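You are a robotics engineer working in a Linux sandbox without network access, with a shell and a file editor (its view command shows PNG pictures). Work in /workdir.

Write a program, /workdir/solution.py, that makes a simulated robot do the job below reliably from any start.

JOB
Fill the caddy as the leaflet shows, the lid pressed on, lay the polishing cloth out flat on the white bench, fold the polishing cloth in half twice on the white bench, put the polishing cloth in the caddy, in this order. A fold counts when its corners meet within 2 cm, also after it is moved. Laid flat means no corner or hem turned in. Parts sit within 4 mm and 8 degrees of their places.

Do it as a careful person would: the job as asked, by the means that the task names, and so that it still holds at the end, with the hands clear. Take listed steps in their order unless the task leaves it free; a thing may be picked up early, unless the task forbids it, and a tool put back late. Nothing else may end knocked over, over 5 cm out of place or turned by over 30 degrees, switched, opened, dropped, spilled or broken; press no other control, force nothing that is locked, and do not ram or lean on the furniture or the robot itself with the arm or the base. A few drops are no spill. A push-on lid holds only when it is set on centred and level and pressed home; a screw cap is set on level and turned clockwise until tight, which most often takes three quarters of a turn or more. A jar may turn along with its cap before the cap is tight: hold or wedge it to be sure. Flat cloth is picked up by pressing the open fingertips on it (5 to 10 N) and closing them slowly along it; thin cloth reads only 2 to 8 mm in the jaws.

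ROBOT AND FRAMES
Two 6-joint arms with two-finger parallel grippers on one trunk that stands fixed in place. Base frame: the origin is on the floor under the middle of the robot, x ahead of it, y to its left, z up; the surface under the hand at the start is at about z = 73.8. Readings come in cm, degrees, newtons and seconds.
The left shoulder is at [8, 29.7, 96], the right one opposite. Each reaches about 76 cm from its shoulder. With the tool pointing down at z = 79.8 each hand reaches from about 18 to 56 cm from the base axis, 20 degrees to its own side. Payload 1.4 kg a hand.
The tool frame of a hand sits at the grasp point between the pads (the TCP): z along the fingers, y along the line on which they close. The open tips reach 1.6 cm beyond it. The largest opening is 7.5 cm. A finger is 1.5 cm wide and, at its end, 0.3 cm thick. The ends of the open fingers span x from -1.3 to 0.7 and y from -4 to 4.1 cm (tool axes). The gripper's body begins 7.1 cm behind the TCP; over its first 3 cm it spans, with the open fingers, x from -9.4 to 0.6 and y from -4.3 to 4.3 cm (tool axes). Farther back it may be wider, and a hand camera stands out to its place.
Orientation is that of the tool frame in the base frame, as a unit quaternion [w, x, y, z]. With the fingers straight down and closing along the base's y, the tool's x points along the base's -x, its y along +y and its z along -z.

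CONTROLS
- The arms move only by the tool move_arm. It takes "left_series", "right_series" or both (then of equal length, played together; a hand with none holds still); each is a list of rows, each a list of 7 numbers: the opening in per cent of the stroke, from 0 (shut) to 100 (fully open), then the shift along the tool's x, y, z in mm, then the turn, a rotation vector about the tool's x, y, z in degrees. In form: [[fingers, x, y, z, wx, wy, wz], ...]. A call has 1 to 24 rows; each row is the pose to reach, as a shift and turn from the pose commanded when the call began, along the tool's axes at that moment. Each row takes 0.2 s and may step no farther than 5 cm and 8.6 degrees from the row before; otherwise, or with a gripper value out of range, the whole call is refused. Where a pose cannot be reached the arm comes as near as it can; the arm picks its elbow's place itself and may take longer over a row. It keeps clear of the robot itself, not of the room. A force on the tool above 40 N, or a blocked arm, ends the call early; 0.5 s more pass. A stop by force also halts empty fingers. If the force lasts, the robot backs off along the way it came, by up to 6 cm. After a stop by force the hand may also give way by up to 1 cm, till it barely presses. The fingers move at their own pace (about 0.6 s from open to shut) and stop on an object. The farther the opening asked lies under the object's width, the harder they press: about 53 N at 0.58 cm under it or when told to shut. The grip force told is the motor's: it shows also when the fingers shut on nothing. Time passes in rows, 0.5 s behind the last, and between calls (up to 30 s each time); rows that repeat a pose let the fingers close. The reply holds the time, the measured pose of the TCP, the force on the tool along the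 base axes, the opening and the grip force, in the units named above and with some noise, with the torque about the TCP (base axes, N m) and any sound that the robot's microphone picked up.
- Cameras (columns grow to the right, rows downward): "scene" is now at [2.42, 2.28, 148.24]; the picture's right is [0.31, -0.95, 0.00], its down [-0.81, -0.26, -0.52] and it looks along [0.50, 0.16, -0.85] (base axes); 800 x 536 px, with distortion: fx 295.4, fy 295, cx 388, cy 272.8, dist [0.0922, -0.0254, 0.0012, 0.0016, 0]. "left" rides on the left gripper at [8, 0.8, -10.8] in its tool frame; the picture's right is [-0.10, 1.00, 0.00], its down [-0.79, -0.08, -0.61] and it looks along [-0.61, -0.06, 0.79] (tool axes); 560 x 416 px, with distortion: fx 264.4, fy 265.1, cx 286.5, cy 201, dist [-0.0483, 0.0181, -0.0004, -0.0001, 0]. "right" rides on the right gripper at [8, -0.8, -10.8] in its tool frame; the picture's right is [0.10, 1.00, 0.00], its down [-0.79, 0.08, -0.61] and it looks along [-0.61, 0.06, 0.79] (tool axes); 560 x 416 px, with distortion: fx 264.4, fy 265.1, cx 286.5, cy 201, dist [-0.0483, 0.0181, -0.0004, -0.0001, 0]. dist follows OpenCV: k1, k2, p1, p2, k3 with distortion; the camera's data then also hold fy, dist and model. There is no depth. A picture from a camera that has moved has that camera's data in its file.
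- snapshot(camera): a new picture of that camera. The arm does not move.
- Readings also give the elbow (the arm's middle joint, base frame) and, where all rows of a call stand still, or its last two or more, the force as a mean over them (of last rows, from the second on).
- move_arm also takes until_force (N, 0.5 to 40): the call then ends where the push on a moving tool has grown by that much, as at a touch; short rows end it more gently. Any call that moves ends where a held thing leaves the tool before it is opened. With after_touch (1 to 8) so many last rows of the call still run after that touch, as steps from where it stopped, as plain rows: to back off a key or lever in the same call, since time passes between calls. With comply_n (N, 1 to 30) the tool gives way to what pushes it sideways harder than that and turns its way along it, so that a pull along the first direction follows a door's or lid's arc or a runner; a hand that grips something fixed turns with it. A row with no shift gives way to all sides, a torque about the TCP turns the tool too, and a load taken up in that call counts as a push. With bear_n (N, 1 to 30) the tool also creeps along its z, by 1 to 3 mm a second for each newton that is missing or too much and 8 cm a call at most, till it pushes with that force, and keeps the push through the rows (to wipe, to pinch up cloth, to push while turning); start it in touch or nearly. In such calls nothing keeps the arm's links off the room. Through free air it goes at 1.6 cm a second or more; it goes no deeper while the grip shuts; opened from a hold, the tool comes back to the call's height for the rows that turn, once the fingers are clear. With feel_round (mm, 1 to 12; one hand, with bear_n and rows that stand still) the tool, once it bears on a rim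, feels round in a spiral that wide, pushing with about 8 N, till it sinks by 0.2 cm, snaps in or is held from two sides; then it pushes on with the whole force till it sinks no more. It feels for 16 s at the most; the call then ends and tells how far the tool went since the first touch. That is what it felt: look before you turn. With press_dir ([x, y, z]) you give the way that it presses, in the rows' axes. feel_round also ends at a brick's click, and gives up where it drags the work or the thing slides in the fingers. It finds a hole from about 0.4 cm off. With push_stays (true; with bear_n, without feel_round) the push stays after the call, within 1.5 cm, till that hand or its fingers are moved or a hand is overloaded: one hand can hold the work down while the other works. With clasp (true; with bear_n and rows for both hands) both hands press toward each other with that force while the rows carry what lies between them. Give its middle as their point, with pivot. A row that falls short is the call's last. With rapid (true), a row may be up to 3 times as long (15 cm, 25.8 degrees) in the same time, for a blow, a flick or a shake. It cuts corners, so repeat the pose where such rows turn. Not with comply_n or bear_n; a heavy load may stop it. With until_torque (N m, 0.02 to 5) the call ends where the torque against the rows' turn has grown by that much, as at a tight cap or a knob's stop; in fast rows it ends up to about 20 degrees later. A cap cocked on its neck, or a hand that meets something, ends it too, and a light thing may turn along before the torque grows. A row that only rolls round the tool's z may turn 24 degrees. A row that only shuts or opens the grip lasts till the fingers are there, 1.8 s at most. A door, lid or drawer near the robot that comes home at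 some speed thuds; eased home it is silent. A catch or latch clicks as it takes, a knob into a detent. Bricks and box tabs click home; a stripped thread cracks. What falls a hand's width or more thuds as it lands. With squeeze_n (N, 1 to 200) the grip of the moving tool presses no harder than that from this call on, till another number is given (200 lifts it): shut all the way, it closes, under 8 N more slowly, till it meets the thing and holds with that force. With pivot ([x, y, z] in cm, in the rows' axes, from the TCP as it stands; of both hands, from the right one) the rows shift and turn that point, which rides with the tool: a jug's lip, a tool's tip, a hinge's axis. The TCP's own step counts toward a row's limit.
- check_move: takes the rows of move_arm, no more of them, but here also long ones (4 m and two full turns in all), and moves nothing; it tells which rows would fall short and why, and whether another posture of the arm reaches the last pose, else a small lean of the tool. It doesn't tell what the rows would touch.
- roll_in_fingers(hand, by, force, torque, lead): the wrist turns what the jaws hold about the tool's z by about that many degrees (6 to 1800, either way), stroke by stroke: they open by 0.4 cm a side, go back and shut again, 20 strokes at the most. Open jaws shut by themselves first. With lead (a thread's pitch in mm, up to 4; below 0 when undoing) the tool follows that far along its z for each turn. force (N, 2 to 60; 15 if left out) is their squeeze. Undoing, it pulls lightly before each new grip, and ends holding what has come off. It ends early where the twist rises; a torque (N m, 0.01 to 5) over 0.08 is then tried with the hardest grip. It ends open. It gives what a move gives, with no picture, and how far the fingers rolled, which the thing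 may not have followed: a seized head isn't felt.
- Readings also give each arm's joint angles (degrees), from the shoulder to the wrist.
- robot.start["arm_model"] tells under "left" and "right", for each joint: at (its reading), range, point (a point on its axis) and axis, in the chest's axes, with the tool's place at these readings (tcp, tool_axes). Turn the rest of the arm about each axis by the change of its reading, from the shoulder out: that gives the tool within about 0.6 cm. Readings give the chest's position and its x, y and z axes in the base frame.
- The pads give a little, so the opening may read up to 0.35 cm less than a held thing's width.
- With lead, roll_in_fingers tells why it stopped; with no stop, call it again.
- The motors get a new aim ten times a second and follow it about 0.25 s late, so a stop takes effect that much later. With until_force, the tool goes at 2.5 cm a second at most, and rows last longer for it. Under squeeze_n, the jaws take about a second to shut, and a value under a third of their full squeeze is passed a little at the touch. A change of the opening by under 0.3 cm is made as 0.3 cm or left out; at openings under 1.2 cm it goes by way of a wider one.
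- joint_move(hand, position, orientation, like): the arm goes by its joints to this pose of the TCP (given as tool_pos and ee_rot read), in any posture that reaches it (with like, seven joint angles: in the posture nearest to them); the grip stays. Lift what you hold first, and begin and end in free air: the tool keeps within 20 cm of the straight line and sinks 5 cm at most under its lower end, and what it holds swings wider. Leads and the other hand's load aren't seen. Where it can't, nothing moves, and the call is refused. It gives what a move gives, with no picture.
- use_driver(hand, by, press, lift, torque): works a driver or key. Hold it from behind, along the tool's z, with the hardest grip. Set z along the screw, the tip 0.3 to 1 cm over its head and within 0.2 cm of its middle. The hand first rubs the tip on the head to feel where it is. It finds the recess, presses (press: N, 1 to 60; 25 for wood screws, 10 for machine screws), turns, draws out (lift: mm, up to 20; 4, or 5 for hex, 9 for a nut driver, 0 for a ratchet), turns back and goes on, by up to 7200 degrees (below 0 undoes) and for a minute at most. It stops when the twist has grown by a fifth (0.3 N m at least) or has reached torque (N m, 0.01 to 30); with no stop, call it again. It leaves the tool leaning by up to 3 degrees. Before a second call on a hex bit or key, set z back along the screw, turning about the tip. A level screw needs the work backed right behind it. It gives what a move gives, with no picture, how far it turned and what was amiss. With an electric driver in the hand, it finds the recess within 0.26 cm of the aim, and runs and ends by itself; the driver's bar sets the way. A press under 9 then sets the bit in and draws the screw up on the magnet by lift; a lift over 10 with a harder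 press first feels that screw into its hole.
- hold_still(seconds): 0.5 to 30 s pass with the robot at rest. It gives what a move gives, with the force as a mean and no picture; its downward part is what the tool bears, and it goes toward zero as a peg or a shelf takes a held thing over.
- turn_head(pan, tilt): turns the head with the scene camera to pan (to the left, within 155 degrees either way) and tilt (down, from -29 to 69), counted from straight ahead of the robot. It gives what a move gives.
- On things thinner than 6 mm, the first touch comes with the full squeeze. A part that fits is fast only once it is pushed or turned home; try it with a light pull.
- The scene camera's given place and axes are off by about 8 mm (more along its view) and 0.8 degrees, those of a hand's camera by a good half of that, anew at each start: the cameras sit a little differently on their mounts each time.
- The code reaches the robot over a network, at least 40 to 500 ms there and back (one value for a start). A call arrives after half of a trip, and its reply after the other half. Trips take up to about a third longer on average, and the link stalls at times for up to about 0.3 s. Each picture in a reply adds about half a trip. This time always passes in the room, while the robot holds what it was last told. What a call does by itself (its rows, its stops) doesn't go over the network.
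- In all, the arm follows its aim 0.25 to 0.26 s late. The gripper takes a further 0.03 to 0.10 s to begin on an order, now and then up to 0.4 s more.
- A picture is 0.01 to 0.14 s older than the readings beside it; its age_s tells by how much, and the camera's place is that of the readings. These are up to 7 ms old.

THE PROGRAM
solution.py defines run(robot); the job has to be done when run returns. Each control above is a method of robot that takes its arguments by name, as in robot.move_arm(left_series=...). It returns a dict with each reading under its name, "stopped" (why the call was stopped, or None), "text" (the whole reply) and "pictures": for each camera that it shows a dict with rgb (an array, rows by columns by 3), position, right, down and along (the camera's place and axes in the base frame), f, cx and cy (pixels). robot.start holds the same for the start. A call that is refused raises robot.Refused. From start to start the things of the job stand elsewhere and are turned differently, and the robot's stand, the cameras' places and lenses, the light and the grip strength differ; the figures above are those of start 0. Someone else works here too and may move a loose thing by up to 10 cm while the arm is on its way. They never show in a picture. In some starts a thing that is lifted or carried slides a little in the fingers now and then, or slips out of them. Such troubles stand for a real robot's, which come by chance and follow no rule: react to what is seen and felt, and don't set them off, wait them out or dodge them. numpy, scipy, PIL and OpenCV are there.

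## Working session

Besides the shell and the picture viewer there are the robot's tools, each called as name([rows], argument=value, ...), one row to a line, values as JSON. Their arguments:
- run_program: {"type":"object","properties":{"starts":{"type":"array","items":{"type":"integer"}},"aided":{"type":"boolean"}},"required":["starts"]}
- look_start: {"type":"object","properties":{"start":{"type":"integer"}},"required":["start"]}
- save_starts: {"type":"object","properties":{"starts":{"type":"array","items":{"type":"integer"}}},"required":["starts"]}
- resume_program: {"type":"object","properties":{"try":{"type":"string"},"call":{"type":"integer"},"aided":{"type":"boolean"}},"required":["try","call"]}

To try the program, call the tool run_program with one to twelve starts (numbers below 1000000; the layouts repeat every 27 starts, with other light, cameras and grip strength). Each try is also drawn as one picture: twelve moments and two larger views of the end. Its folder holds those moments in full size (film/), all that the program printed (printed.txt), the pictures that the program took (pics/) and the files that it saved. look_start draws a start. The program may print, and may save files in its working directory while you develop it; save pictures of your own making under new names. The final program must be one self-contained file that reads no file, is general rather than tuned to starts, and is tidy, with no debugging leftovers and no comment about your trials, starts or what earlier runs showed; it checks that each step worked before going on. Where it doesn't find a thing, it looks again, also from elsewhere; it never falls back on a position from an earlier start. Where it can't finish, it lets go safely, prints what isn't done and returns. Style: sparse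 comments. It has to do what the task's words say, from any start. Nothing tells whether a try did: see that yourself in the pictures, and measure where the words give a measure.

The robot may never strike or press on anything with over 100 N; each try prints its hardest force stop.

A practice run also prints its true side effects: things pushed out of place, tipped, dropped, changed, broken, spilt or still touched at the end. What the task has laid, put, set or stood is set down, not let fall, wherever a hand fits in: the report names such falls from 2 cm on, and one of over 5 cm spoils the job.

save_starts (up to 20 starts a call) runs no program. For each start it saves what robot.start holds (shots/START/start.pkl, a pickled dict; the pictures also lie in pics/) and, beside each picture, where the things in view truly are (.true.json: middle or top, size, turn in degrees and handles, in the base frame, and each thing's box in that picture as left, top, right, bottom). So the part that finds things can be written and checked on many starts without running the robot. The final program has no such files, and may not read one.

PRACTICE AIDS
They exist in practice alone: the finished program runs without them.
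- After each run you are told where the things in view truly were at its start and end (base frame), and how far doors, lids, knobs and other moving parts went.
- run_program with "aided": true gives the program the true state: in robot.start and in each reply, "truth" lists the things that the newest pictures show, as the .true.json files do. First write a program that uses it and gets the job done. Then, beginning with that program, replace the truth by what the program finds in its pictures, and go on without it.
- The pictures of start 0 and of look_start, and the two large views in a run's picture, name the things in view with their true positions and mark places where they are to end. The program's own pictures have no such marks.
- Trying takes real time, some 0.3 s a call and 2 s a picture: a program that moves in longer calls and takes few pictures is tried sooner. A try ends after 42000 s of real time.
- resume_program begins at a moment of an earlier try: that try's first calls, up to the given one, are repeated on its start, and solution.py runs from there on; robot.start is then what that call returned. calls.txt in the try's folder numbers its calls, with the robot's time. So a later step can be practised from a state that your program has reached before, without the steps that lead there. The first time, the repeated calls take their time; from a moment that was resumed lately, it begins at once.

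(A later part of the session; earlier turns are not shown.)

View /workdir/v/b.png

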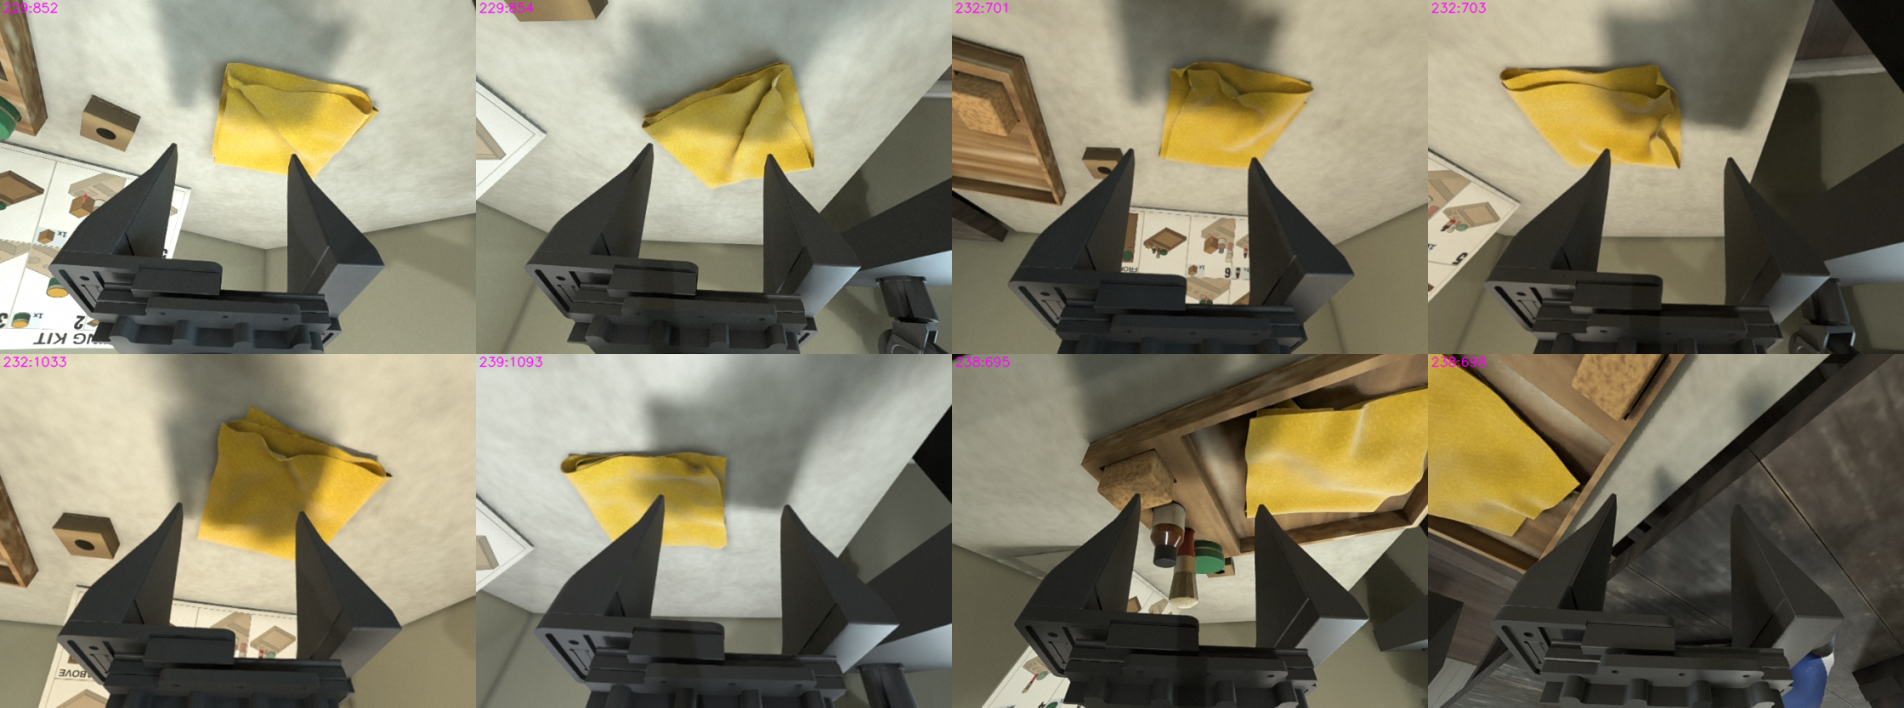

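View /workdir/v/a.png

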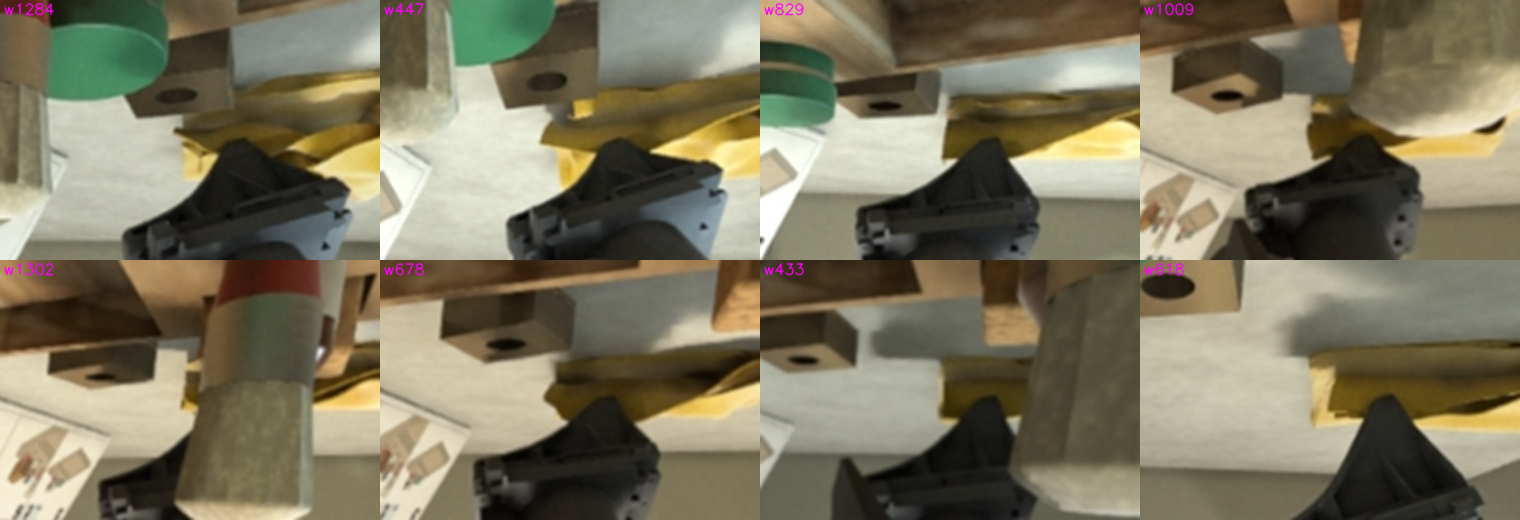

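```bash
cd /workdir/dev; ./lg 136 238 643 693 | grep -v "follow\|route\|touch\|obs" | cut -c1-200; echo; ./lg 136 236 1012 1061 | grep -v "follow\|route\|touch\|obs" | cut -c1-200; echo;  ./lg 136 236 417 452 | grep -v "follow\|route\|touch\|obs" | cut -c1-200
```

```text
643 1044s V right eye [-10.7 -0.7 16.8] near 0.5 w 0.6 true 0.8 MEET [0.7 0.8] all 1.4 xy 1.2 C [33.8 -10.0 73.7 96.2 -1.0]
650 1058s corner [0.3 0.2] seen-true [-0. -0.1 -1.1]
654 1069s lag 1.09 -4.10
656 1071s T r under 7.06 tip [4.6 4.0 3.0] b 45 l 0 0[-1.5 1.8 2.1] 1[-1.4 1.1 1.5] 2[-1.5 1.7 0.3] 3[-0.9 1.4 0.3] 
659 1079s sweep right 15 0.34 3.10
664 1086s corner [-1.6 1.4] seen-true [ 0.1 -0. -0.3]
668 1097s lag 1.25 -2.80
670 1099s T r under 7.03 tip [4.6 4.2 3.0] b 45 l 0 0[-1.3 0.8 4.1] 1[-1.1 0.9 3.0] 2[-1.7 1.8 2.0] 3[-0.6 1.7 1.5] 
673 1106s sweep right 10 0.50 3.50
676 1109s T r lift 0.48 tip [3.1 3.0 3.0] b 45 l 0 0[-1.7 1.3 6.0] 1[-1.4 1.3 5.0] 2[-2.0 1.6 2.7] 3[-1.4 1.3 1.0] 
680 1120s T r lift 0.48 tip [6.8 6.6 29.2] b 12 l 1 0[3.4 6.8 34.3] 1[3.3 6.2 33.4] 2[3.1 4.3 31.6] 3[4.8 3.1 28.7] 
687 1142s T r down 0.45 tip [3.6 3.4 3.6] b 37 l 0 0[-0.8 1.6 6.7] 1[-0.3 1.7 5.9] 2[0.9 1.4 3.0] 3[4.1 1.2 1.1] 
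690 1146s T r off 4.03 tip [2.0 1.9 9.6] b 0 l 0 0[-2.3 2.1 2.9] 1[-2.3 2.7 2.2] 2[-2.8 4.3 1.1] 3[4.2 1.4 0.7] MEET [6.8 2. ] all
693 1152s CLOTH 2 area 0.25 flaw 1.71 [ 0.8 -2.2 2.2 1.2] 1.20 1.80 open 0.24 [2.9 2.2 1.1 0.7] MEET [6.8 2. ] all 7.5 xy 7.5
693 1152s watch 4.90

1012 1974s V right eye [-10.7 -0.4 17.2] near -0.2 w 1.1 true 1.0 MEET [0.3 1.2] all 1.7 xy 1.6 C [40.0 -4.1 73.4 116.4 -1.0]
1019 1987s corner [0.2 0.1] seen-true [-0.3 -0.4 -0.3]
1023 1998s lag 0.90 -1.40
1025 2000s T r under 7.06 tip [4.4 4.2 2.9] b 45 l 0 0[0.9 2.4 1.7] 1[-0.1 1.6 2.7] 2[0.8 0.9 3.0] 3[0.7 2.5 0.1] 
1028 2006s sweep right 15 0.37 3.40
1033 2014s corner [-0.1 -0.1] seen-true [-0.1 -0.4 -0.1]
1037 2025s lag 1.36 -1.80
1039 2027s T r under 6.97 tip [4.7 4.2 2.8] b 45 l 0 0[0.9 2.4 1.8] 1[0.0 1.5 2.9] 2[0.9 0.8 3.2] 3[0.7 2.3 0.1] 
1042 2033s sweep right 10 0.42 3.50
1045 2036s T r lift 0.40 tip [3.4 3.0 2.7] b 45 l 0 0[1.7 2.6 4.2] 1[1.1 1.5 5.4] 2[1.9 0.9 5.7] 3[0.4 1.9 0.1] 
1049 2047s T r lift 0.40 tip [6.6 6.8 28.9] b 20 l 1 0[5.0 7.3 31.1] 1[4.8 6.6 32.6] 2[5.9 6.2 32.8] 3[4.3 -3.7 6.8] 
1056 2068s T r down 0.40 tip [3.5 3.3 3.0] b 45 l 0 0[1.4 3.3 4.7] 1[0.8 2.1 5.9] 2[1.8 1.4 6.3] 3[11.6 5.1 0.7] 
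1059 2073s T r off 3.98 tip [1.9 2.1 9.8] b 0 l 0 0[0.5 2.5 0.9] 1[-0.2 1.1 0.9] 2[0.9 0.2 1.1] 3[11.6 5.1 0.7] MEET [11.5 1.4] a
1061 2078s CLOTH 2 area 0.36 flaw 7.97 open 0.28 MEET [11.5 1.4] all 12.4 xy 12.4
1061 2078s SLIP the cloth doesn't lie neatly in the caddy

417 741s V right eye [-11.0 -0.5 16.9] near 0.3 w 1.0 true 1.1 MEET [1.1 0.6] all 1.2 xy 1.1 C [37.8 -3.1 73.4 118.5 -1.0]
424 754s corner [0.2 0.3] seen-true [-0.1 -0.1 -0.8]
428 766s lag 0.31 -2.30
430 768s T r under 6.91 tip [4.3 4.4 3.1] b 45 l 0 0[1.1 1.1 3.9] 1[0.1 1.4 3.7] 2[0.4 1.7 3.1] 3[-0.3 2.2 2.1] 
433 775s sweep right 15 0.46 3.40
436 778s T r lift 0.46 tip [2.9 3.1 3.1] b 45 l 0 0[1.7 1.0 6.0] 1[1.1 1.5 6.1] 2[1.2 1.7 5.5] 3[0.6 2.7 5.1] 
440 789s T r lift 0.46 tip [6.5 6.7 29.2] b 20 l 0 0[6.0 6.2 32.8] 1[5.4 6.7 33.0] 2[5.2 6.6 32.3] 3[4.6 7.4 32.0] 
447 811s T r down 0.46 tip [3.5 3.2 3.0] b 45 l 0 0[2.0 1.5 6.0] 1[1.2 2.0 6.1] 2[1.4 2.2 5.5] 3[0.8 3.1 5.2] 
450 816s T r off 3.96 tip [2.0 2.1 10.0] b 0 l 0 0[1.1 0.0 1.5] 1[0.0 0.6 1.3] 2[0.2 0.8 1.1] 3[-0.3 1.2 1.0] MEET [1.2 0.6] all 1
452 821s CLOTH 2 area 0.30 flaw 1.65 [2.2 2. 1.5 1.8] 1.00 0.30 open 0.27 [1.5 1.3 1.1 1. ] MEET [1.2 0.6] all 1.9 xy 1.8
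452 821s watch 4.07
```

```bash
cd /workdir/dev; cat parts.py
```

```text
# ---------------------------------------------------------------- filling the caddy

PAD = np.array([0.0, 0.0, 0.9])
SIGHT_LINE = np.linspace([2.5, 0, -2], [7, 0, -9], 6)
TIPS_AT = {"tin": 2.85, "lid": 0.22, "brush": 8.3, "flask": 3.5, "cork": 2.95}
LID_SEAT, LID_RIM = 3.5, 0.82
TILTS = (-44, -38, -24, -12, 0, 12, 24, 34, 42, 49, 57, 65)
LYING_TILTS = (-140, -120, -100, -80, -60, -40, 40, 60, 80, 100, 120, 140)
SURE = {"caddy": 0.7, "tin": 0.55, "lid": 0.62, "brush": 0.52, "flask": 0.52, "cork": 0.68, "stand": 0.68}


class Grasp:
    """The tool's pose in a part's axes, and the part's width there."""

    def __init__(self, name, azimuth, tilt):
        shape, R = SHAPES[name], tool_axes(azimuth, tilt)
        self.azimuth, self.tilt = azimuth, tilt
        self.T = pose(R, np.r_[-(R @ PAD)[:2], TIPS_AT[name] + tip_drop(R)])
        self.width = 2 * (np.abs(R[:2, 1]) @ shape.half[:2] if isinstance(shape, Box) else shape.radius)
        self.opening = min(self.width + 2.0, STROKE)


class Packer(Rig):
    mishaps = ()

    def unfold(self, hand, goal):
        """Takes a folded arm's camera round its own shoulder, reaching out no farther than is needed."""
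        for _ in range(8):
            q = self.q[hand]
            way = through(q, np.r_[goal[0], q[1:3], 5, 0, 0], goal - [0, 0, 0, 20, 0, 0])
            if q[2] < 150 or not self.go(hand, thinned(hand, way, 0.4)):
                return
            self.go(hand, [self.q[hand] - [0, 0, 0, 4, 0, 0]])

    def find_room(self):
        """Draws the arms in, then finds the bench and the leaflet."""
        pan, tilt = self.state["head pan, tilt"]
        ways = {}
        for hand in HANDS:
            tucked = np.array([pan + 5 * SIDE[hand], -48, 100, 80, 0, 0])
            self.unfold(hand, tucked)
            T = self.tool(hand)
            rise = self.line(hand, shifted(T, UP * max(0, 96 - T[2, 3])), 3, ease=False)
            ways[hand] = [(q, self.grip[hand]) for q in thinned(hand, [*rise, *through(rise[-1], tucked)])]
        self.follow(ways)
        for hand in HANDS:
            self.sync(hand)
        for turn in (0, -12, 12, 0):
            if turn or "bench" in self.world.slot:
                self.read(self.robot.turn_head(pan=pan + turn, tilt=tilt))
            view = self.look()
            level = 74.0
            self.world.reset("bench", find_bench(view, level) + [level], [1.5, 1.5, 1.5, 1.0])
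            if self.observe(view, "bench", 0.6) >= 0.6:
                break
        else:
            raise Trouble("the bench wasn't found")
        self.balance(view)
        score, T = find_leaflet(view, self.bench)
        if score > 0.35:
            self.world.put("leaflet", T)
        self.survey()

    def calibrate(self, hand):
        """Learns where a hand truly is by looking at the things that the head has seen."""
        self.park([OTHER[hand]])
        things = [self.world.place(name)[:3, 3] for name in self.world.riders(None) if name != "leaflet"]
        middle, count = np.mean(things, 0), 0
        for aside, far in ((0, 32), (-14, 28), (10, 28), (0, 40), (-20, 40)):
            if self.peer(hand, middle + self.bench[:3, 1] * aside, far):
                view = self.look(hand)
                support = self.world.observe_all(view)
                dbg("calibrate", self, hand, support, self.world.joint_error(hand, self.q[hand]))
                if support >= 0.25:
                    count += 1
                    for name in ["bench"] + self.world.riders(None):
                        if name == "bench" or (name != "leaflet" and self.in_sight(view, name) > 0.5):
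                            self.observe(view, name, 0.6)
            if count == 2:
                return

    def track(self, view, name):
        """Finds a thing on the bench afresh; forgets it if its place shows empty."""
        world = self.world
        taken = [(other, world.place(other)) for other in world.riders(None)
                 if name != other in ("caddy", "leaflet") or {name, other} == {"stand", "cork"}]
        score, T = find_thing(view, name, self.bench, taken)
        if name in PARTS and name != "lid" and score < 0.74:
            lying = find_thing(view, name, self.bench, taken, True)
            score, T = lying if lying[0] > score + 0.08 else (score, T)
        dbg("track", self, view, name, score, T)
        if score < SURE[name]:
            if name in PARTS and name in world.on and self.in_sight(view, name) > 0.7:
                world.forget(name)
            return False
        upright = T[2, 2] > 0.9
        spin = 0.0 if upright and isinstance(SHAPES[name], Lathe) else 4.0
        same = name in world.on and world.on[name] is None
        if same:
            d = untwist(inv(world.place(name)) @ T)
            period = {"cork": 180, "stand": 90}.get(name, 360)
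            same = norm(d[:3]) < 1.5 and abs(wrap(norm(d[3:]), period)) < 12
        if same:
            world.loosen(name, [0.12, 0.12, 0, 0, 0, spin / 6])
        else:
            world.put(name, T if spin else pose(p=T[:3, 3]), [1.0, 1.0, 0, 0, 0, spin])
        if self.observe(view, name) < 0.5 and same:
            world.put(name, T if spin else pose(p=T[:3, 3]), [1.0, 1.0, 0, 0, 0, spin])
            self.observe(view, name)
        return True

    def survey(self, wanted=("caddy",)):
        """Looks over the bench with the head; for what is missing, with the arms elsewhere and then from the hands."""
        def missing():
            return [name for name in wanted if name not in self.world.on]

        unseen = plane_grid(self.bench @ pose(p=[-13, 0, 0]), (20, 45), 5).reshape(-1, 3)
        for attempt in range(3):
            self.park(watch=unseen)
            view = self.look()
            self.scan(view, missing() if attempt else ("caddy",) + PARTS + ("stand",))
            if not attempt:
                self.heap = heap_points(view, self.bench, ~self.cover(view, "bench"))
            unseen = unseen[~view.shows(view.project(unseen))]
            if not missing() or not len(unseen):
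                break
        for hand, aside in (("right", -22), ("left", 18), ("right", 0), ("left", 0), ("right", -36)):
            if missing():
                self.park([OTHER[hand]])
                if self.peer(hand, apply(self.bench, [-16, aside, 0])):
                    view = self.look(hand)
                    self.world.observe_all(view)
                    self.scan(view, missing())
        if missing():
            raise Trouble(f"the {missing()[0]} wasn't found")

    def scan(self, view, names):
        for name in names:
            if self.world.on.get(name) is None:
                self.track(view, name)

    def peer(self, hand, point, far=30.0):
        """Points a hand's camera at a spot."""
        qs, cost = [], []
        ahead = heading(point - arm_root(hand))
        for tilt in (-30, -15, 0, 15):
            for turn in (-50, -25, 0, 25, 50):
                R = tool_axes(ahead + turn, tilt)
                q = self.solve(hand, pose(R, point - R @ apply(self.world.mount(hand), [0, -0.25 * far, far])))
                if q is not None:
                    qs.append(q)
                    cost.append(abs(tilt + 15) + 0.4 * abs(turn))
        cost = np.array(cost) + 1e3 * (self.room(hand, qs, STROKE) < 2) if qs else [1e3]
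        return np.min(cost) < 1e3 and not self.travel(hand, qs[np.argmin(cost)], STROKE)

    # Planning

    def seat(self, name, turn=0.0):
        """Where a part belongs, turned about its axis."""
        if name == "lid":
            return self.world.place("tin") @ pose(rot_z(turn), UP * LID_SEAT)
        return self.world.place("caddy") @ pose(rot_z(turn), [POCKET[name], POCKET_ROW, CADDY_FLOOR])

    def misgiving(self, hand, name, tool):
        """Against a pose in which something hides the part from the hand's camera, or in which it went wrong before."""
        hidden = max(0, 1 - self.distance(apply(tool, SIGHT_LINE), [name, "cloth"]).min())
        changes = [untwist(inv(tool) @ T) for other, T in self.mishaps if other == hand]
        return 1.5 * hidden + sum(norm(d[:3]) < 12 and norm(d[3:]) < 35 for d in changes)

    def holds(self, name, T, tilts, taking):
        """How good each (hand, tilt, azimuth) is for taking or leaving the part at T."""
        shape, found = SHAPES[name], {}
        for hand in HANDS:
            trials = {}
            for tilt in tilts:
                for azimuth in range(0, 360, 90 if isinstance(shape, Box) else 10):
                    grasp = Grasp(name, azimuth, tilt)
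                    tool = T @ grasp.T
                    if abs(tool[2, 1]) > 0.1 or tool[2, 2] > -0.4:
                        continue
                    qs = [self.solve(hand, shifted(tool, UP * z)) for z in (-0.5, 4.0)]
                    if qs[0] is not None and qs[1] is not None:
                        gap = round(grasp.opening if taking else grasp.width + 0.7, 1)
                        trials.setdefault(gap, []).append((tilt, azimuth, self.solve(hand, tool, False), qs[1]))
            for gap, entries in trials.items():
                skip = [name, OTHER[hand]] + ["tin"] * (name == "lid" and not taking)
                low, high = (self.room(hand, [e[k] for e in entries], gap, skip=skip) for k in (2, 3))
                for (tilt, azimuth, q, above), room in zip(entries, np.minimum(low, high)):
                    slack = np.min([np.minimum(v - JOINT_MIN, JOINT_MAX - v) for v in (q, above)])
                    if room > 0.25:
                        found[hand, tilt, azimuth] = (-3 * max(0, 1.5 - room) ** 2 - 0.03 * max(0, 10 - slack) ** 2
                                                      - (tilt / 45) ** 2 - (q[4] / 90) ** 2 - (q[5] / 130) ** 2
                                                      - self.misgiving(hand, name, self.world.tool(hand, q)))
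        return found

    def transfer(self, name, takes, leaves):
        """The best way to take and leave with one grasp: (score, hand, grasp, turn at the end)."""
        period = 180 if isinstance(SHAPES[name], Box) else 1
        ends = {}
        for (hand, tilt, azimuth), score in leaves.items():
            key = (hand, tilt, azimuth % period)
            ends[key] = max(ends.get(key, (-np.inf, 0)), (score, azimuth))
        best = (-np.inf,)
        for (hand, tilt, azimuth), score in takes.items():
            end, final = ends.get((hand, tilt, azimuth % period), (-np.inf, 0))
            if score + end > best[0]:
                best = (score + end, hand, Grasp(name, azimuth, tilt), final - azimuth)
        return best

    def free_spots(self, name, count):
        spots = plane_grid(self.bench @ pose(p=[-15, -4, 0]), (13, 28), 2.0).reshape(-1, 3)
        free = np.minimum(*(self.distance(spots + UP * z, [name]) for z in (1, 4)))
        reach = np.max([np.abs(norm(spots[:, :2] - arm_root(hand)[:2]) - 38) for hand in HANDS], 0)
        brink = np.maximum(14 - BENCH_HALF[0] - apply(inv(self.bench), spots)[:, 0], 0)
        chosen = []
        for k in np.argsort(0.2 * reach - free + 0.5 * brink):
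            if free[k] > SHAPES[name].radius + 1.5 and all(norm(spots[k] - other) > 9 for other in chosen):
                chosen.append(spots[k])
        return chosen[:count]

    def plan(self, name):
        """The next move of a part: (hand, grasp, turn, bench pose or None for its seat)."""
        T = self.world.place(name)
        tilts = TILTS if T[2, 2] > 0.9 else (-62, -54, -46, 54, 60, 66)
        takes = self.holds(name, T, tilts, True)
        leaves = self.holds(name, self.seat(name), TILTS, False)
        best = self.transfer(name, takes, leaves) + (None,)
        if best[0] < -5:
            for spot in self.free_spots(name, 7):
                for turn in range(0, 180, 30) if isinstance(SHAPES[name], Box) else [0]:
                    relay = pose(rot_z(turn), spot)
                    first = self.transfer(name, takes, self.holds(name, relay, tilts, False))
                    if first[0] - 2 > best[0]:
                        score = first[0] - 2 + max(self.transfer(name, self.holds(name, relay, TILTS, True), leaves)[0], -40)
                        best = max(best, (score, *first[1:], relay), key=by_score)
        if np.isinf(best[0]) and T[2, 2] < 0.9:
            takes = self.holds(name, T, LYING_TILTS, True)
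            for spot, hand in itertools.product(self.free_spots(name, 3), HANDS):
                R = rot_z(heading(arm_root(hand) - spot) - heading(T[:3, 2])) @ T[:3, :3]
                relay = pose(R, np.r_[spot[:2] - R[:2, 2] * SHAPES[name].height / 2, T[2, 3]])
                score, *move = self.transfer(name, takes, self.holds(name, relay, LYING_TILTS, False))
                best = max(best, (score - norm(spot - arm_root(hand)), *move, relay), key=by_score)
        dbg("plan", self, name, best, len(takes), len(leaves))
        if not np.isfinite(best[0]) or not leaves:
            raise Blocked(f"no hand can bring the {name} to its place")
        return best[1:]

    # Handling

    def sight(self, hand, name):
        """Looks at a loose part from close by. False if it isn't where it was thought to be."""
        view = self.look(hand)
        before = self.world.place(name)
        self.world.loosen(name, [0.15, 0.15, 0, 0, 0, 1.0 * (isinstance(SHAPES[name], Box) or before[2, 2] < 0.9)])
        for other in self.world.riders(None):
            if other in ("leaflet", name) or self.in_sight(view, other) < 0.6:
                continue
            if norm(self.world.place(other)[:3, 3] - before[:3, 3]) < 14 + SHAPES[other].radius:
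                if self.observe(view, other) < 0.35:
                    self.track(view, other)
        if self.observe(view, name) < 0.5 and not self.track(view, name):
            return False
        d = untwist(inv(before) @ self.world.place(name))
        return norm(d[:3]) < 2.5 and norm(d[3:]) < 15

    def pick(self, hand, name, grasp):
        world = self.world

        def goal(over):
            T = world.place(name) @ grasp.T
            T = shifted(T, UP * max(0, world.level + 0.2 + tip_drop(T) - T[2, 3]))
            top = apply(world.place(name), SHAPES[name].corners)[:, 2].max()
            return T if over is None else shifted(T, UP * (top + over + tip_drop(T) - T[2, 3]))

        self.park([OTHER[hand]])
        if self.travel(hand, goal(3.5), grasp.opening) or not self.sight(hand, name):
            raise Slip(f"the {name} wasn't where it had been seen")
        for _ in range(3):
            if self.glide(hand, goal(1.0)) or not self.sight(hand, name):
                raise Slip(f"the {name} has moved")
            if norm((self.tool(hand) - goal(1.0))[:2, 3]) < 0.45:
                break
        if self.room(hand, [self.solve(hand, goal(None), False)], grasp.opening, skip=[name])[0] < 0:
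            raise Slip(f"something stands in the way of the {name}")
        why = self.glide(hand, goal(None), 0.8, free=False)
        for _ in range(2):
            if not why and norm((self.tool(hand) - goal(None))[:3, 3] * [1, 1, 2 if name == "lid" else 1]) > 0.25:
                why = self.glide(hand, goal(None), 0.5, free=False)
        dbg("at", self, hand, "grasp", goal(None))
        if not why:
            self.jaws(hand, 0.0, 3, squeeze_n=200)
        if why or abs(self.gap(hand) - grasp.width + 0.25) > 0.7:
            self.jaws(hand, grasp.opening)
            self.glide(hand, shifted(self.tool(hand), UP * 6))
            raise Slip(f"the {name} wasn't gripped")
        tool = self.tool(hand)
        T = world.place(name)
        middle = apply(inv(tool) @ T, UP * grasp.T[2, 3])
        boxy = isinstance(SHAPES[name], Box)
        self.doubt[hand][1:4, 0, 0] += 0.15
        world.put(name, shifted(T, -tool[:3, 1] * middle[1]), [0.25, 0.2, 0.15, 1.5, 1.5, 4.0 if boxy else 1.5], hand)
        self.glide(hand, shifted(tool, UP * 1.6), 0.8)
        self.see_held(self.look(hand), name)

    def see_held(self, view, name):
        hand, world = view.hand, self.world
        if self.gap(hand) > 1.0:
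            for doubt, need in (([0.04, 0.02, 0.04, 0.2, 0.5, 0.2], 0.52), ([0.5, 0.1, 0.5, 1.5, 8, 1.5], 0.45)):
                world.loosen(name, doubt)
                if self.observe(view, name, need) >= need:
                    return
        raise Slip(f"the {name} has slipped")

    def see_seat(self, view, name):
        world = self.world
        for doubt in ([0.02, 0.02, 0, 0, 0, 0.1], [0.7, 0.7, 0, 0, 0, 3]):
            world.loosen("caddy", doubt)
            if self.observe(view, "caddy", 0.5) >= 0.5:
                if name == "lid":
                    self.observe(view, "tin", 0.6)
                return True
        return False

    def tool_for(self, hand, name, T):
        """The tool's pose that brings the held part to T; a round part keeps the jaws' own turn."""
        held = inv(self.tool(hand)) @ self.world.place(name)
        return T @ inv(held)

    def align(self, hand, name, turn, height):
        """Holds the part over its seat, by eye."""
        for attempt in range(7):
            why = self.glide(hand, self.tool_for(hand, name, shifted(self.seat(name, turn), UP * height)), 0.7)
            view = self.look(hand)
            self.see_held(view, name)
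            if why or not self.see_seat(view, name):
                return False
            miss = untwist(inv(shifted(self.seat(name, turn), UP * height)) @ self.world.place(name))
            dbg("align", self, name, miss)
            if norm(miss[:3]) > 2.5:
                return False
            if norm(miss[:2]) < 0.07 + 0.012 * attempt and abs(miss[2]) < 0.3 and norm(miss[3:]) < 1.5:
                break
        return True

    def bring(self, hand, name, turn, height):
        """Carries the part to just over its seat, also if the caddy has been moved meanwhile."""
        for _ in range(3):
            over = self.tool_for(hand, name, shifted(self.seat(name, turn), UP * (height + 1.8)))
            if norm((self.world.tool(hand, self.solve(hand, over, False)) - over)[:3, 3]) > 1:
                break
            self.travel(hand, over)
            view = self.look(hand)
            self.see_held(view, name)
            if self.see_seat(view, name) and self.align(hand, name, turn, height):
                return
            self.glide(hand, shifted(self.tool(hand), UP * 4))
            if not any(self.track(self.look(camera), "caddy") for camera in (None, hand)):
                break
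        raise Slip(f"the place for the {name} wasn't reached")

    def lower(self, hand, name, T):
        """Lowers the held part toward T. Gives how far above it has stayed."""
        self.glide(hand, self.tool_for(hand, name, T), 0.4, free=False)
        return self.world.place(name)[2, 3] - T[2, 3]

    def enter(self, hand, name, turn):
        """Lowers the part's foot into its pocket. Where it stands on the rim instead, that tells its true height."""
        def sunk(x):
            return CADDY_TOP - (inv(self.world.place("caddy", x)) @ self.world.place(name, x))[2:3, 3]

        for depth in (0.7, 1.0):
            self.lower(hand, name, shifted(self.seat(name, turn), UP * (POCKET_DEPTH - depth)))
            view = self.look(hand)
            self.see_held(view, name)
            self.see_seat(view, name)
            dbg("align", self, name + " in", untwist(inv(self.seat(name, turn)) @ self.world.place(name)))
            if sunk(self.world.x)[0] > 0.55:
                return True
        self.world.learn(sunk, self.world.keys_of(view) + ["bench", name], [0.15])
        return False

    def insert(self, hand, name, turn):
        for _ in range(6):
            self.bring(hand, name, turn, POCKET_DEPTH + 0.35)
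            for push, enough in ((0.15, 0.2), (0.6, 0.3), (1.2, 0.5)) if self.enter(hand, name, turn) else ():
                if self.lower(hand, name, shifted(self.seat(name, turn), -UP * push)) - push < enough:
                    return self.release(hand, name, self.seat(name, turn), "caddy")
            rise = self.seat(name)[2, 3] + POCKET_DEPTH + 1 - self.world.place(name)[2, 3]
            self.glide(hand, shifted(self.tool(hand), UP * rise))
        raise Slip(f"the {name} didn't go into its pocket")

    def press(self, hand, forces):
        """Pushes straight down, harder and harder, till something snaps home."""
        q = self.q[hand]
        for force in forces:
            order = self.pushing(hand, q, -UP * force)
            why = self.play({hand: [(between, self.grip[hand]) for between in np.linspace(self.order[hand], order, 4)[1:]]})
            dbg("say", self, hand, f"press {force}")
            if why or self.snapped() or norm((fk(hand, q) - fk(hand, self.q[hand]))[:2, 3]) > 0.8:
                break
        q = self.q[hand]
        self.play({hand: [(self.pushing(hand, q, -UP * share * force), self.grip[hand]) for share in (0.6, 0.25, 0)]})
        self.way[hand] = np.zeros(6)
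        return self.snapped()

    def snapped(self):
        return any("snap" in sound or "click" in sound for sound in self.heard)

    def cap(self, hand, turn):
        """Sets the lid on the tin, a little aside each time till it sinks over the rim, and presses it home."""
        outward = heading(self.seat("lid")[:3, 3] - arm_root(hand))
        for aside, way in ((0, 0), (0.17, 180), (0.17, 0), (0.3, 180), (0.2, 110), (0.2, 250), (0.3, 0), (0, 0)):
            self.bring(hand, "lid", turn, LID_RIM + 0.3)
            seat = self.seat("lid", turn)
            self.heard = []
            for height in (LID_RIM + 0.15, 0.3):
                self.lower(hand, "lid", shifted(seat, toward(outward + way) * aside + UP * height))
            self.press(hand, [4])
            above = self.world.place("lid")[2, 3] - seat[2, 3]
            dbg("lid above", self, above)
            if self.snapped() or (above < 0.47 and self.press(hand, range(10, 35, 6))):
                return self.release(hand, "lid", seat, "caddy")
            self.glide(hand, shifted(self.tool(hand), UP * 2), 0.7)
        raise Slip("the lid didn't snap home")

    def release(self, hand, name, T, on=None):
        boxy = isinstance(SHAPES[name], Box)
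        self.jaws(hand, min(self.gap(hand) + 1.0, STROKE), 3)
        self.world.put(name, T, [0.1, 0.1, 0.05, 0.5, 0.5, 2.0 * boxy] if on else [0.4, 0.4, 0, 0, 0, 3.0 * boxy], on)
        self.doubt[hand][1:4, 0, 0] += 0.15
        tool = self.tool(hand)
        top = apply(T, SHAPES[name].corners)[:, 2].max()
        self.glide(hand, shifted(tool, UP * (top + 2.5 + tip_drop(tool) - tool[2, 3])), 1.0)

    def see_tilt(self, hand, name):
        """Finds out whether the held part stands askew between the pads."""
        def support(angle):
            self.world.put(name, pads @ pose(rot_y(angle)) @ inv(pads) @ T, [0.4, 0.1, 0.4, 1.5, 5, 1.5], hand)
            return sum(self.observe(view, name, commit=False) for view in views) - abs(angle) / 300 - 0.05 * bool(angle)

        views = [view for view in (self.look(hand), self.look()) if view.hand or self.in_sight(view, name) > 0.25]
        pads, T = self.tool(hand) @ pose(p=PAD), self.world.place(name)
        support(max(range(-30, 31, 10), key=support))
        for view in views:
            self.observe(view, name, 0.55)

    def set_down(self, hand, name, T):
        self.travel(hand, self.tool_for(hand, name, shifted(T, UP * 2.0)))
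        self.see_tilt(hand, name)
        self.land(hand, name, T)

    def land(self, hand, name, T):
        self.lower(hand, name, shifted(T, UP * 0.7))
        for push in np.arange(0.1, 1.6, 0.35):
            if self.lower(hand, name, shifted(T, -UP * push)) > 0.3:
                break
        self.release(hand, name, T)

    def seated(self, hand, name):
        """Whether the part is seen to sit in its place."""
        for camera in (hand, None):
            view = self.look(camera)
            self.see_seat(view, None)
            self.world.loosen(name, [0.1, 0.1, 0.25, 2, 2, 0])
            if self.observe(view, name, 0.45) >= 0.45:
                miss = inv(self.seat(name)) @ self.world.place(name)
                dbg("align", self, name + " seated", untwist(miss))
                return norm(miss[:3, 3]) < 0.4 and miss[2, 2] > np.cos(np.radians(8))
            self.park()
        self.world.forget(name)
        return False

    def unload(self):
        """After a mishap: puts down what a hand may still hold."""
        for name, hand in [(name, hand) for hand in HANDS for name in self.world.riders(hand)]:
            if self.gap(hand) > 1.0:
                tool, here = self.tool(hand), self.world.place(name)
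                R = rot_vec(np.degrees(np.cross(here[:3, 2], UP)) * (here[2, 2] > 0.9)) @ here[:3, :3]
                drop = -(SHAPES[name].corners @ R[2]).min()
                for spot in sorted(self.free_spots(name, 6), key=lambda spot: norm(spot - here[:3, 3])):
                    T = pose(rot_z(heading(spot - arm_root(hand)) - heading(tool[:3, 3] - arm_root(hand))) @ R, spot + UP * drop)
                    q = self.solve(hand, self.tool_for(hand, name, T))
                    if q is not None and self.room(hand, [q], self.gap(hand) + 1)[0] > 0.3:
                        self.set_down(hand, name, T)
                        break
                else:
                    self.land(hand, name, pose(here[:3, :3], np.r_[here[:2, 3], self.world.level + drop]))
            self.world.forget(name)

    def find_lid_on_tin(self):
        """A lid that has slipped from the fingers may lie loose on the tin."""
        self.park()
        view, T = self.look(), shifted(self.seat("lid"), UP * 0.5)
        top = view.project(apply(T, BALL * [1.5, 1.5, 0] + UP * SHAPES["lid"].height))
        if sample(colour_maps(view)["green"], top).mean() > 0.5:
            self.world.put("lid", T, [0.4, 0.4, 0.2, 3, 3, 0], "caddy")
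            self.observe(view, "lid")

    def fit(self, name):
        """Brings one part to its place and sees that it sits there."""
        self.mishaps, hand = [], HANDS[0]
        for _ in range(12):
            if name not in self.world.on:
                self.survey(("caddy", name))
            try:
                hand, grasp, turn, relay = self.plan(name)
                self.pick(hand, name, grasp)
                if relay is not None:
                    self.set_down(hand, name, relay @ pose(rot_z(turn)))
                    continue
                if name == "lid":
                    self.cap(hand, turn)
                else:
                    self.insert(hand, name, turn)
                if self.seated(hand, name):
                    return
            except Slip as slip:
                dbg("slip", self, slip)
                self.mishaps.append((hand, self.tool(hand)))
                self.unload()
                if name == "lid" and name not in self.world.on:
                    self.find_lid_on_tin()
                self.survey(("caddy", name))
        raise Trouble(f"the {name} isn't in its place")
```

```bash
cd /workdir/runs; grep "PLAN\|SLIP\|STAGE" 136_start234/log.txt | cut -c1-150 | head -24; echo; grep "PLAN\|SLIP\|STAGE\|  ! \|LYING" 136_start228/log.txt | cut -c1-150 | head -40; echo; grep "PLAN\|SLIP\|STAGE\|  ! \|LYING\|lid above" 136_start238/log.txt | cut -c1-150 | head -36
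```

```text
18 34s PLAN tin -3.16 right 49 30 80 False
51 74s STAGE tin
51 74s PLAN lid -4.26 right 49 50 -20 False
75 113s STAGE lid
75 113s PLAN brush -3.22 right 57 40 70 False
113 164s SLIP the place for the brush wasn't reached
123 183s PLAN brush -3.38 right 49 30 80 False
155 227s PLAN brush -4.40 right 57 20 50 False
203 281s STAGE brush
203 281s PLAN flask -2.76 right 49 40 90 False
226 319s STAGE flask
226 319s PLAN cork -inf 0 3
226 319s SLIP no hand can bring the cork to its place
228 326s PLAN cork -inf 0 3
228 326s SLIP no hand can bring the cork to its place
229 326s PLAN cork -inf 0 3
229 326s SLIP no hand can bring the cork to its place
230 326s PLAN cork -inf 0 3
230 326s SLIP no hand can bring the cork to its place
231 326s PLAN cork -inf 0 3
231 326s SLIP no hand can bring the cork to its place
232 326s PLAN cork -inf 0 3
232 326s SLIP no hand can bring the cork to its place
233 326s PLAN cork -inf 0 3

16 27s PLAN tin -1.75 right 42 30 70 False
38 54s STAGE tin
38 54s PLAN lid -4.32 left 24 350 -20 [46.87 -0.4  74.75]
57 89s PLAN lid -1.75 right 42 60 -30 False
80 124s   ! {'heard': 'snap'}
84 128s STAGE lid
84 128s PLAN brush -4.17 right 65 30 70 False
101 150s SLIP the place for the brush wasn't reached
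111 167s PLAN brush -1.84 right 42 20 50 False
220 284s SLIP the brush didn't go into its pocket
229 299s   track None brush 0.81 [54.22 -7.6  75.67] LYING
229 299s PLAN brush -inf 0 40
229 299s SLIP no hand can bring the brush to its place
230 299s   track None brush 0.81 [54.2  -7.6  75.68] LYING
230 299s PLAN brush -inf 0 40
230 299s SLIP no hand can bring the brush to its place
231 299s   track None brush 0.79 [54.21 -7.59 75.68] LYING
231 299s PLAN brush -inf 0 39
231 299s SLIP no hand can bring the brush to its place
232 299s   track None brush 0.80 [54.2  -7.6  75.68] LYING
232 299s PLAN brush -inf 0 39
232 299s SLIP no hand can bring the brush to its place
233 299s   track None brush 0.80 [54.21 -7.6  75.69] LYING
233 299s PLAN brush -inf 0 39
233 299s SLIP no hand can bring the brush to its place
234 299s   track None brush 0.81 [54.2  -7.6  75.69] LYING
234 299s PLAN brush -inf 0 39
234 299s SLIP no hand can bring the brush to its place
235 299s   track None brush 0.79 [54.19 -7.6  75.69] LYING
235 299s PLAN brush -inf 0 39
235 299s SLIP no hand can bring the brush to its place
236 299s   track None brush 0.79 [54.2  -7.6  75.69] LYING
236 299s PLAN brush -inf 0 39
236 299s SLIP no hand can bring the brush to its place
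237 299s   track None brush 0.80 [54.19 -7.6  75.69] LYING
237 299s PLAN brush -inf 0 39
237 299s SLIP no hand can bring the brush to its place
238 299s   track None brush 0.80 [54.2  -7.6  75.69] LYING
238 299s PLAN brush -inf 0 39
238 299s SLIP no hand can bring the brush to its place

18 29s PLAN tin -0.57 right 24 20 70 False
38 52s STAGE tin
38 52s PLAN lid -0.11 right 0 90 -70 False
67 90s lid above 0.83
76 99s lid above 0.77
97 119s lid above 0.71
106 128s lid above 0.79
117 140s lid above 0.84
134 156s lid above 1.26
155 177s lid above 1.20
156 179s SLIP the place for the lid wasn't reached
169 217s PLAN lid -0.06 right 0 30 30 False
194 251s lid above 0.78
211 267s lid above 0.78
220 277s lid above 0.65
231 289s lid above 0.81
246 303s lid above 0.79
261 318s lid above 0.87
274 331s lid above 0.79
289 346s lid above 0.01
291 348s   ! {'heard': 'snap'}
295 353s STAGE lid
295 353s PLAN brush -0.00 right 0 20 70 False
320 384s STAGE brush
320 384s PLAN flask -0.09 right 0 30 10 False
346 423s STAGE flask
346 423s PLAN cork -4.33 left 42 180 0 [ 36.45 -19.63  73.78]
365 456s PLAN cork -0.52 right -12 180 -180 False
388 490s STAGE cork
392 499s STAGE s392
403 546s   ! {'stopped': 'stopped in row 1 (right hand): the held thing left the tool; the commanded pose is now the measur
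418 571s   ! {'stopped': 'stopped in row 2 (left hand): the held thing left the tool; the commanded pose is now the measure
458 642s   ! {'stopped': 'stopped in row 1 (left hand): the held thing left the tool; the commanded pose is now the measure
490 705s STAGE s490
505 744s STAGE s505
519 780s STAGE s519
```

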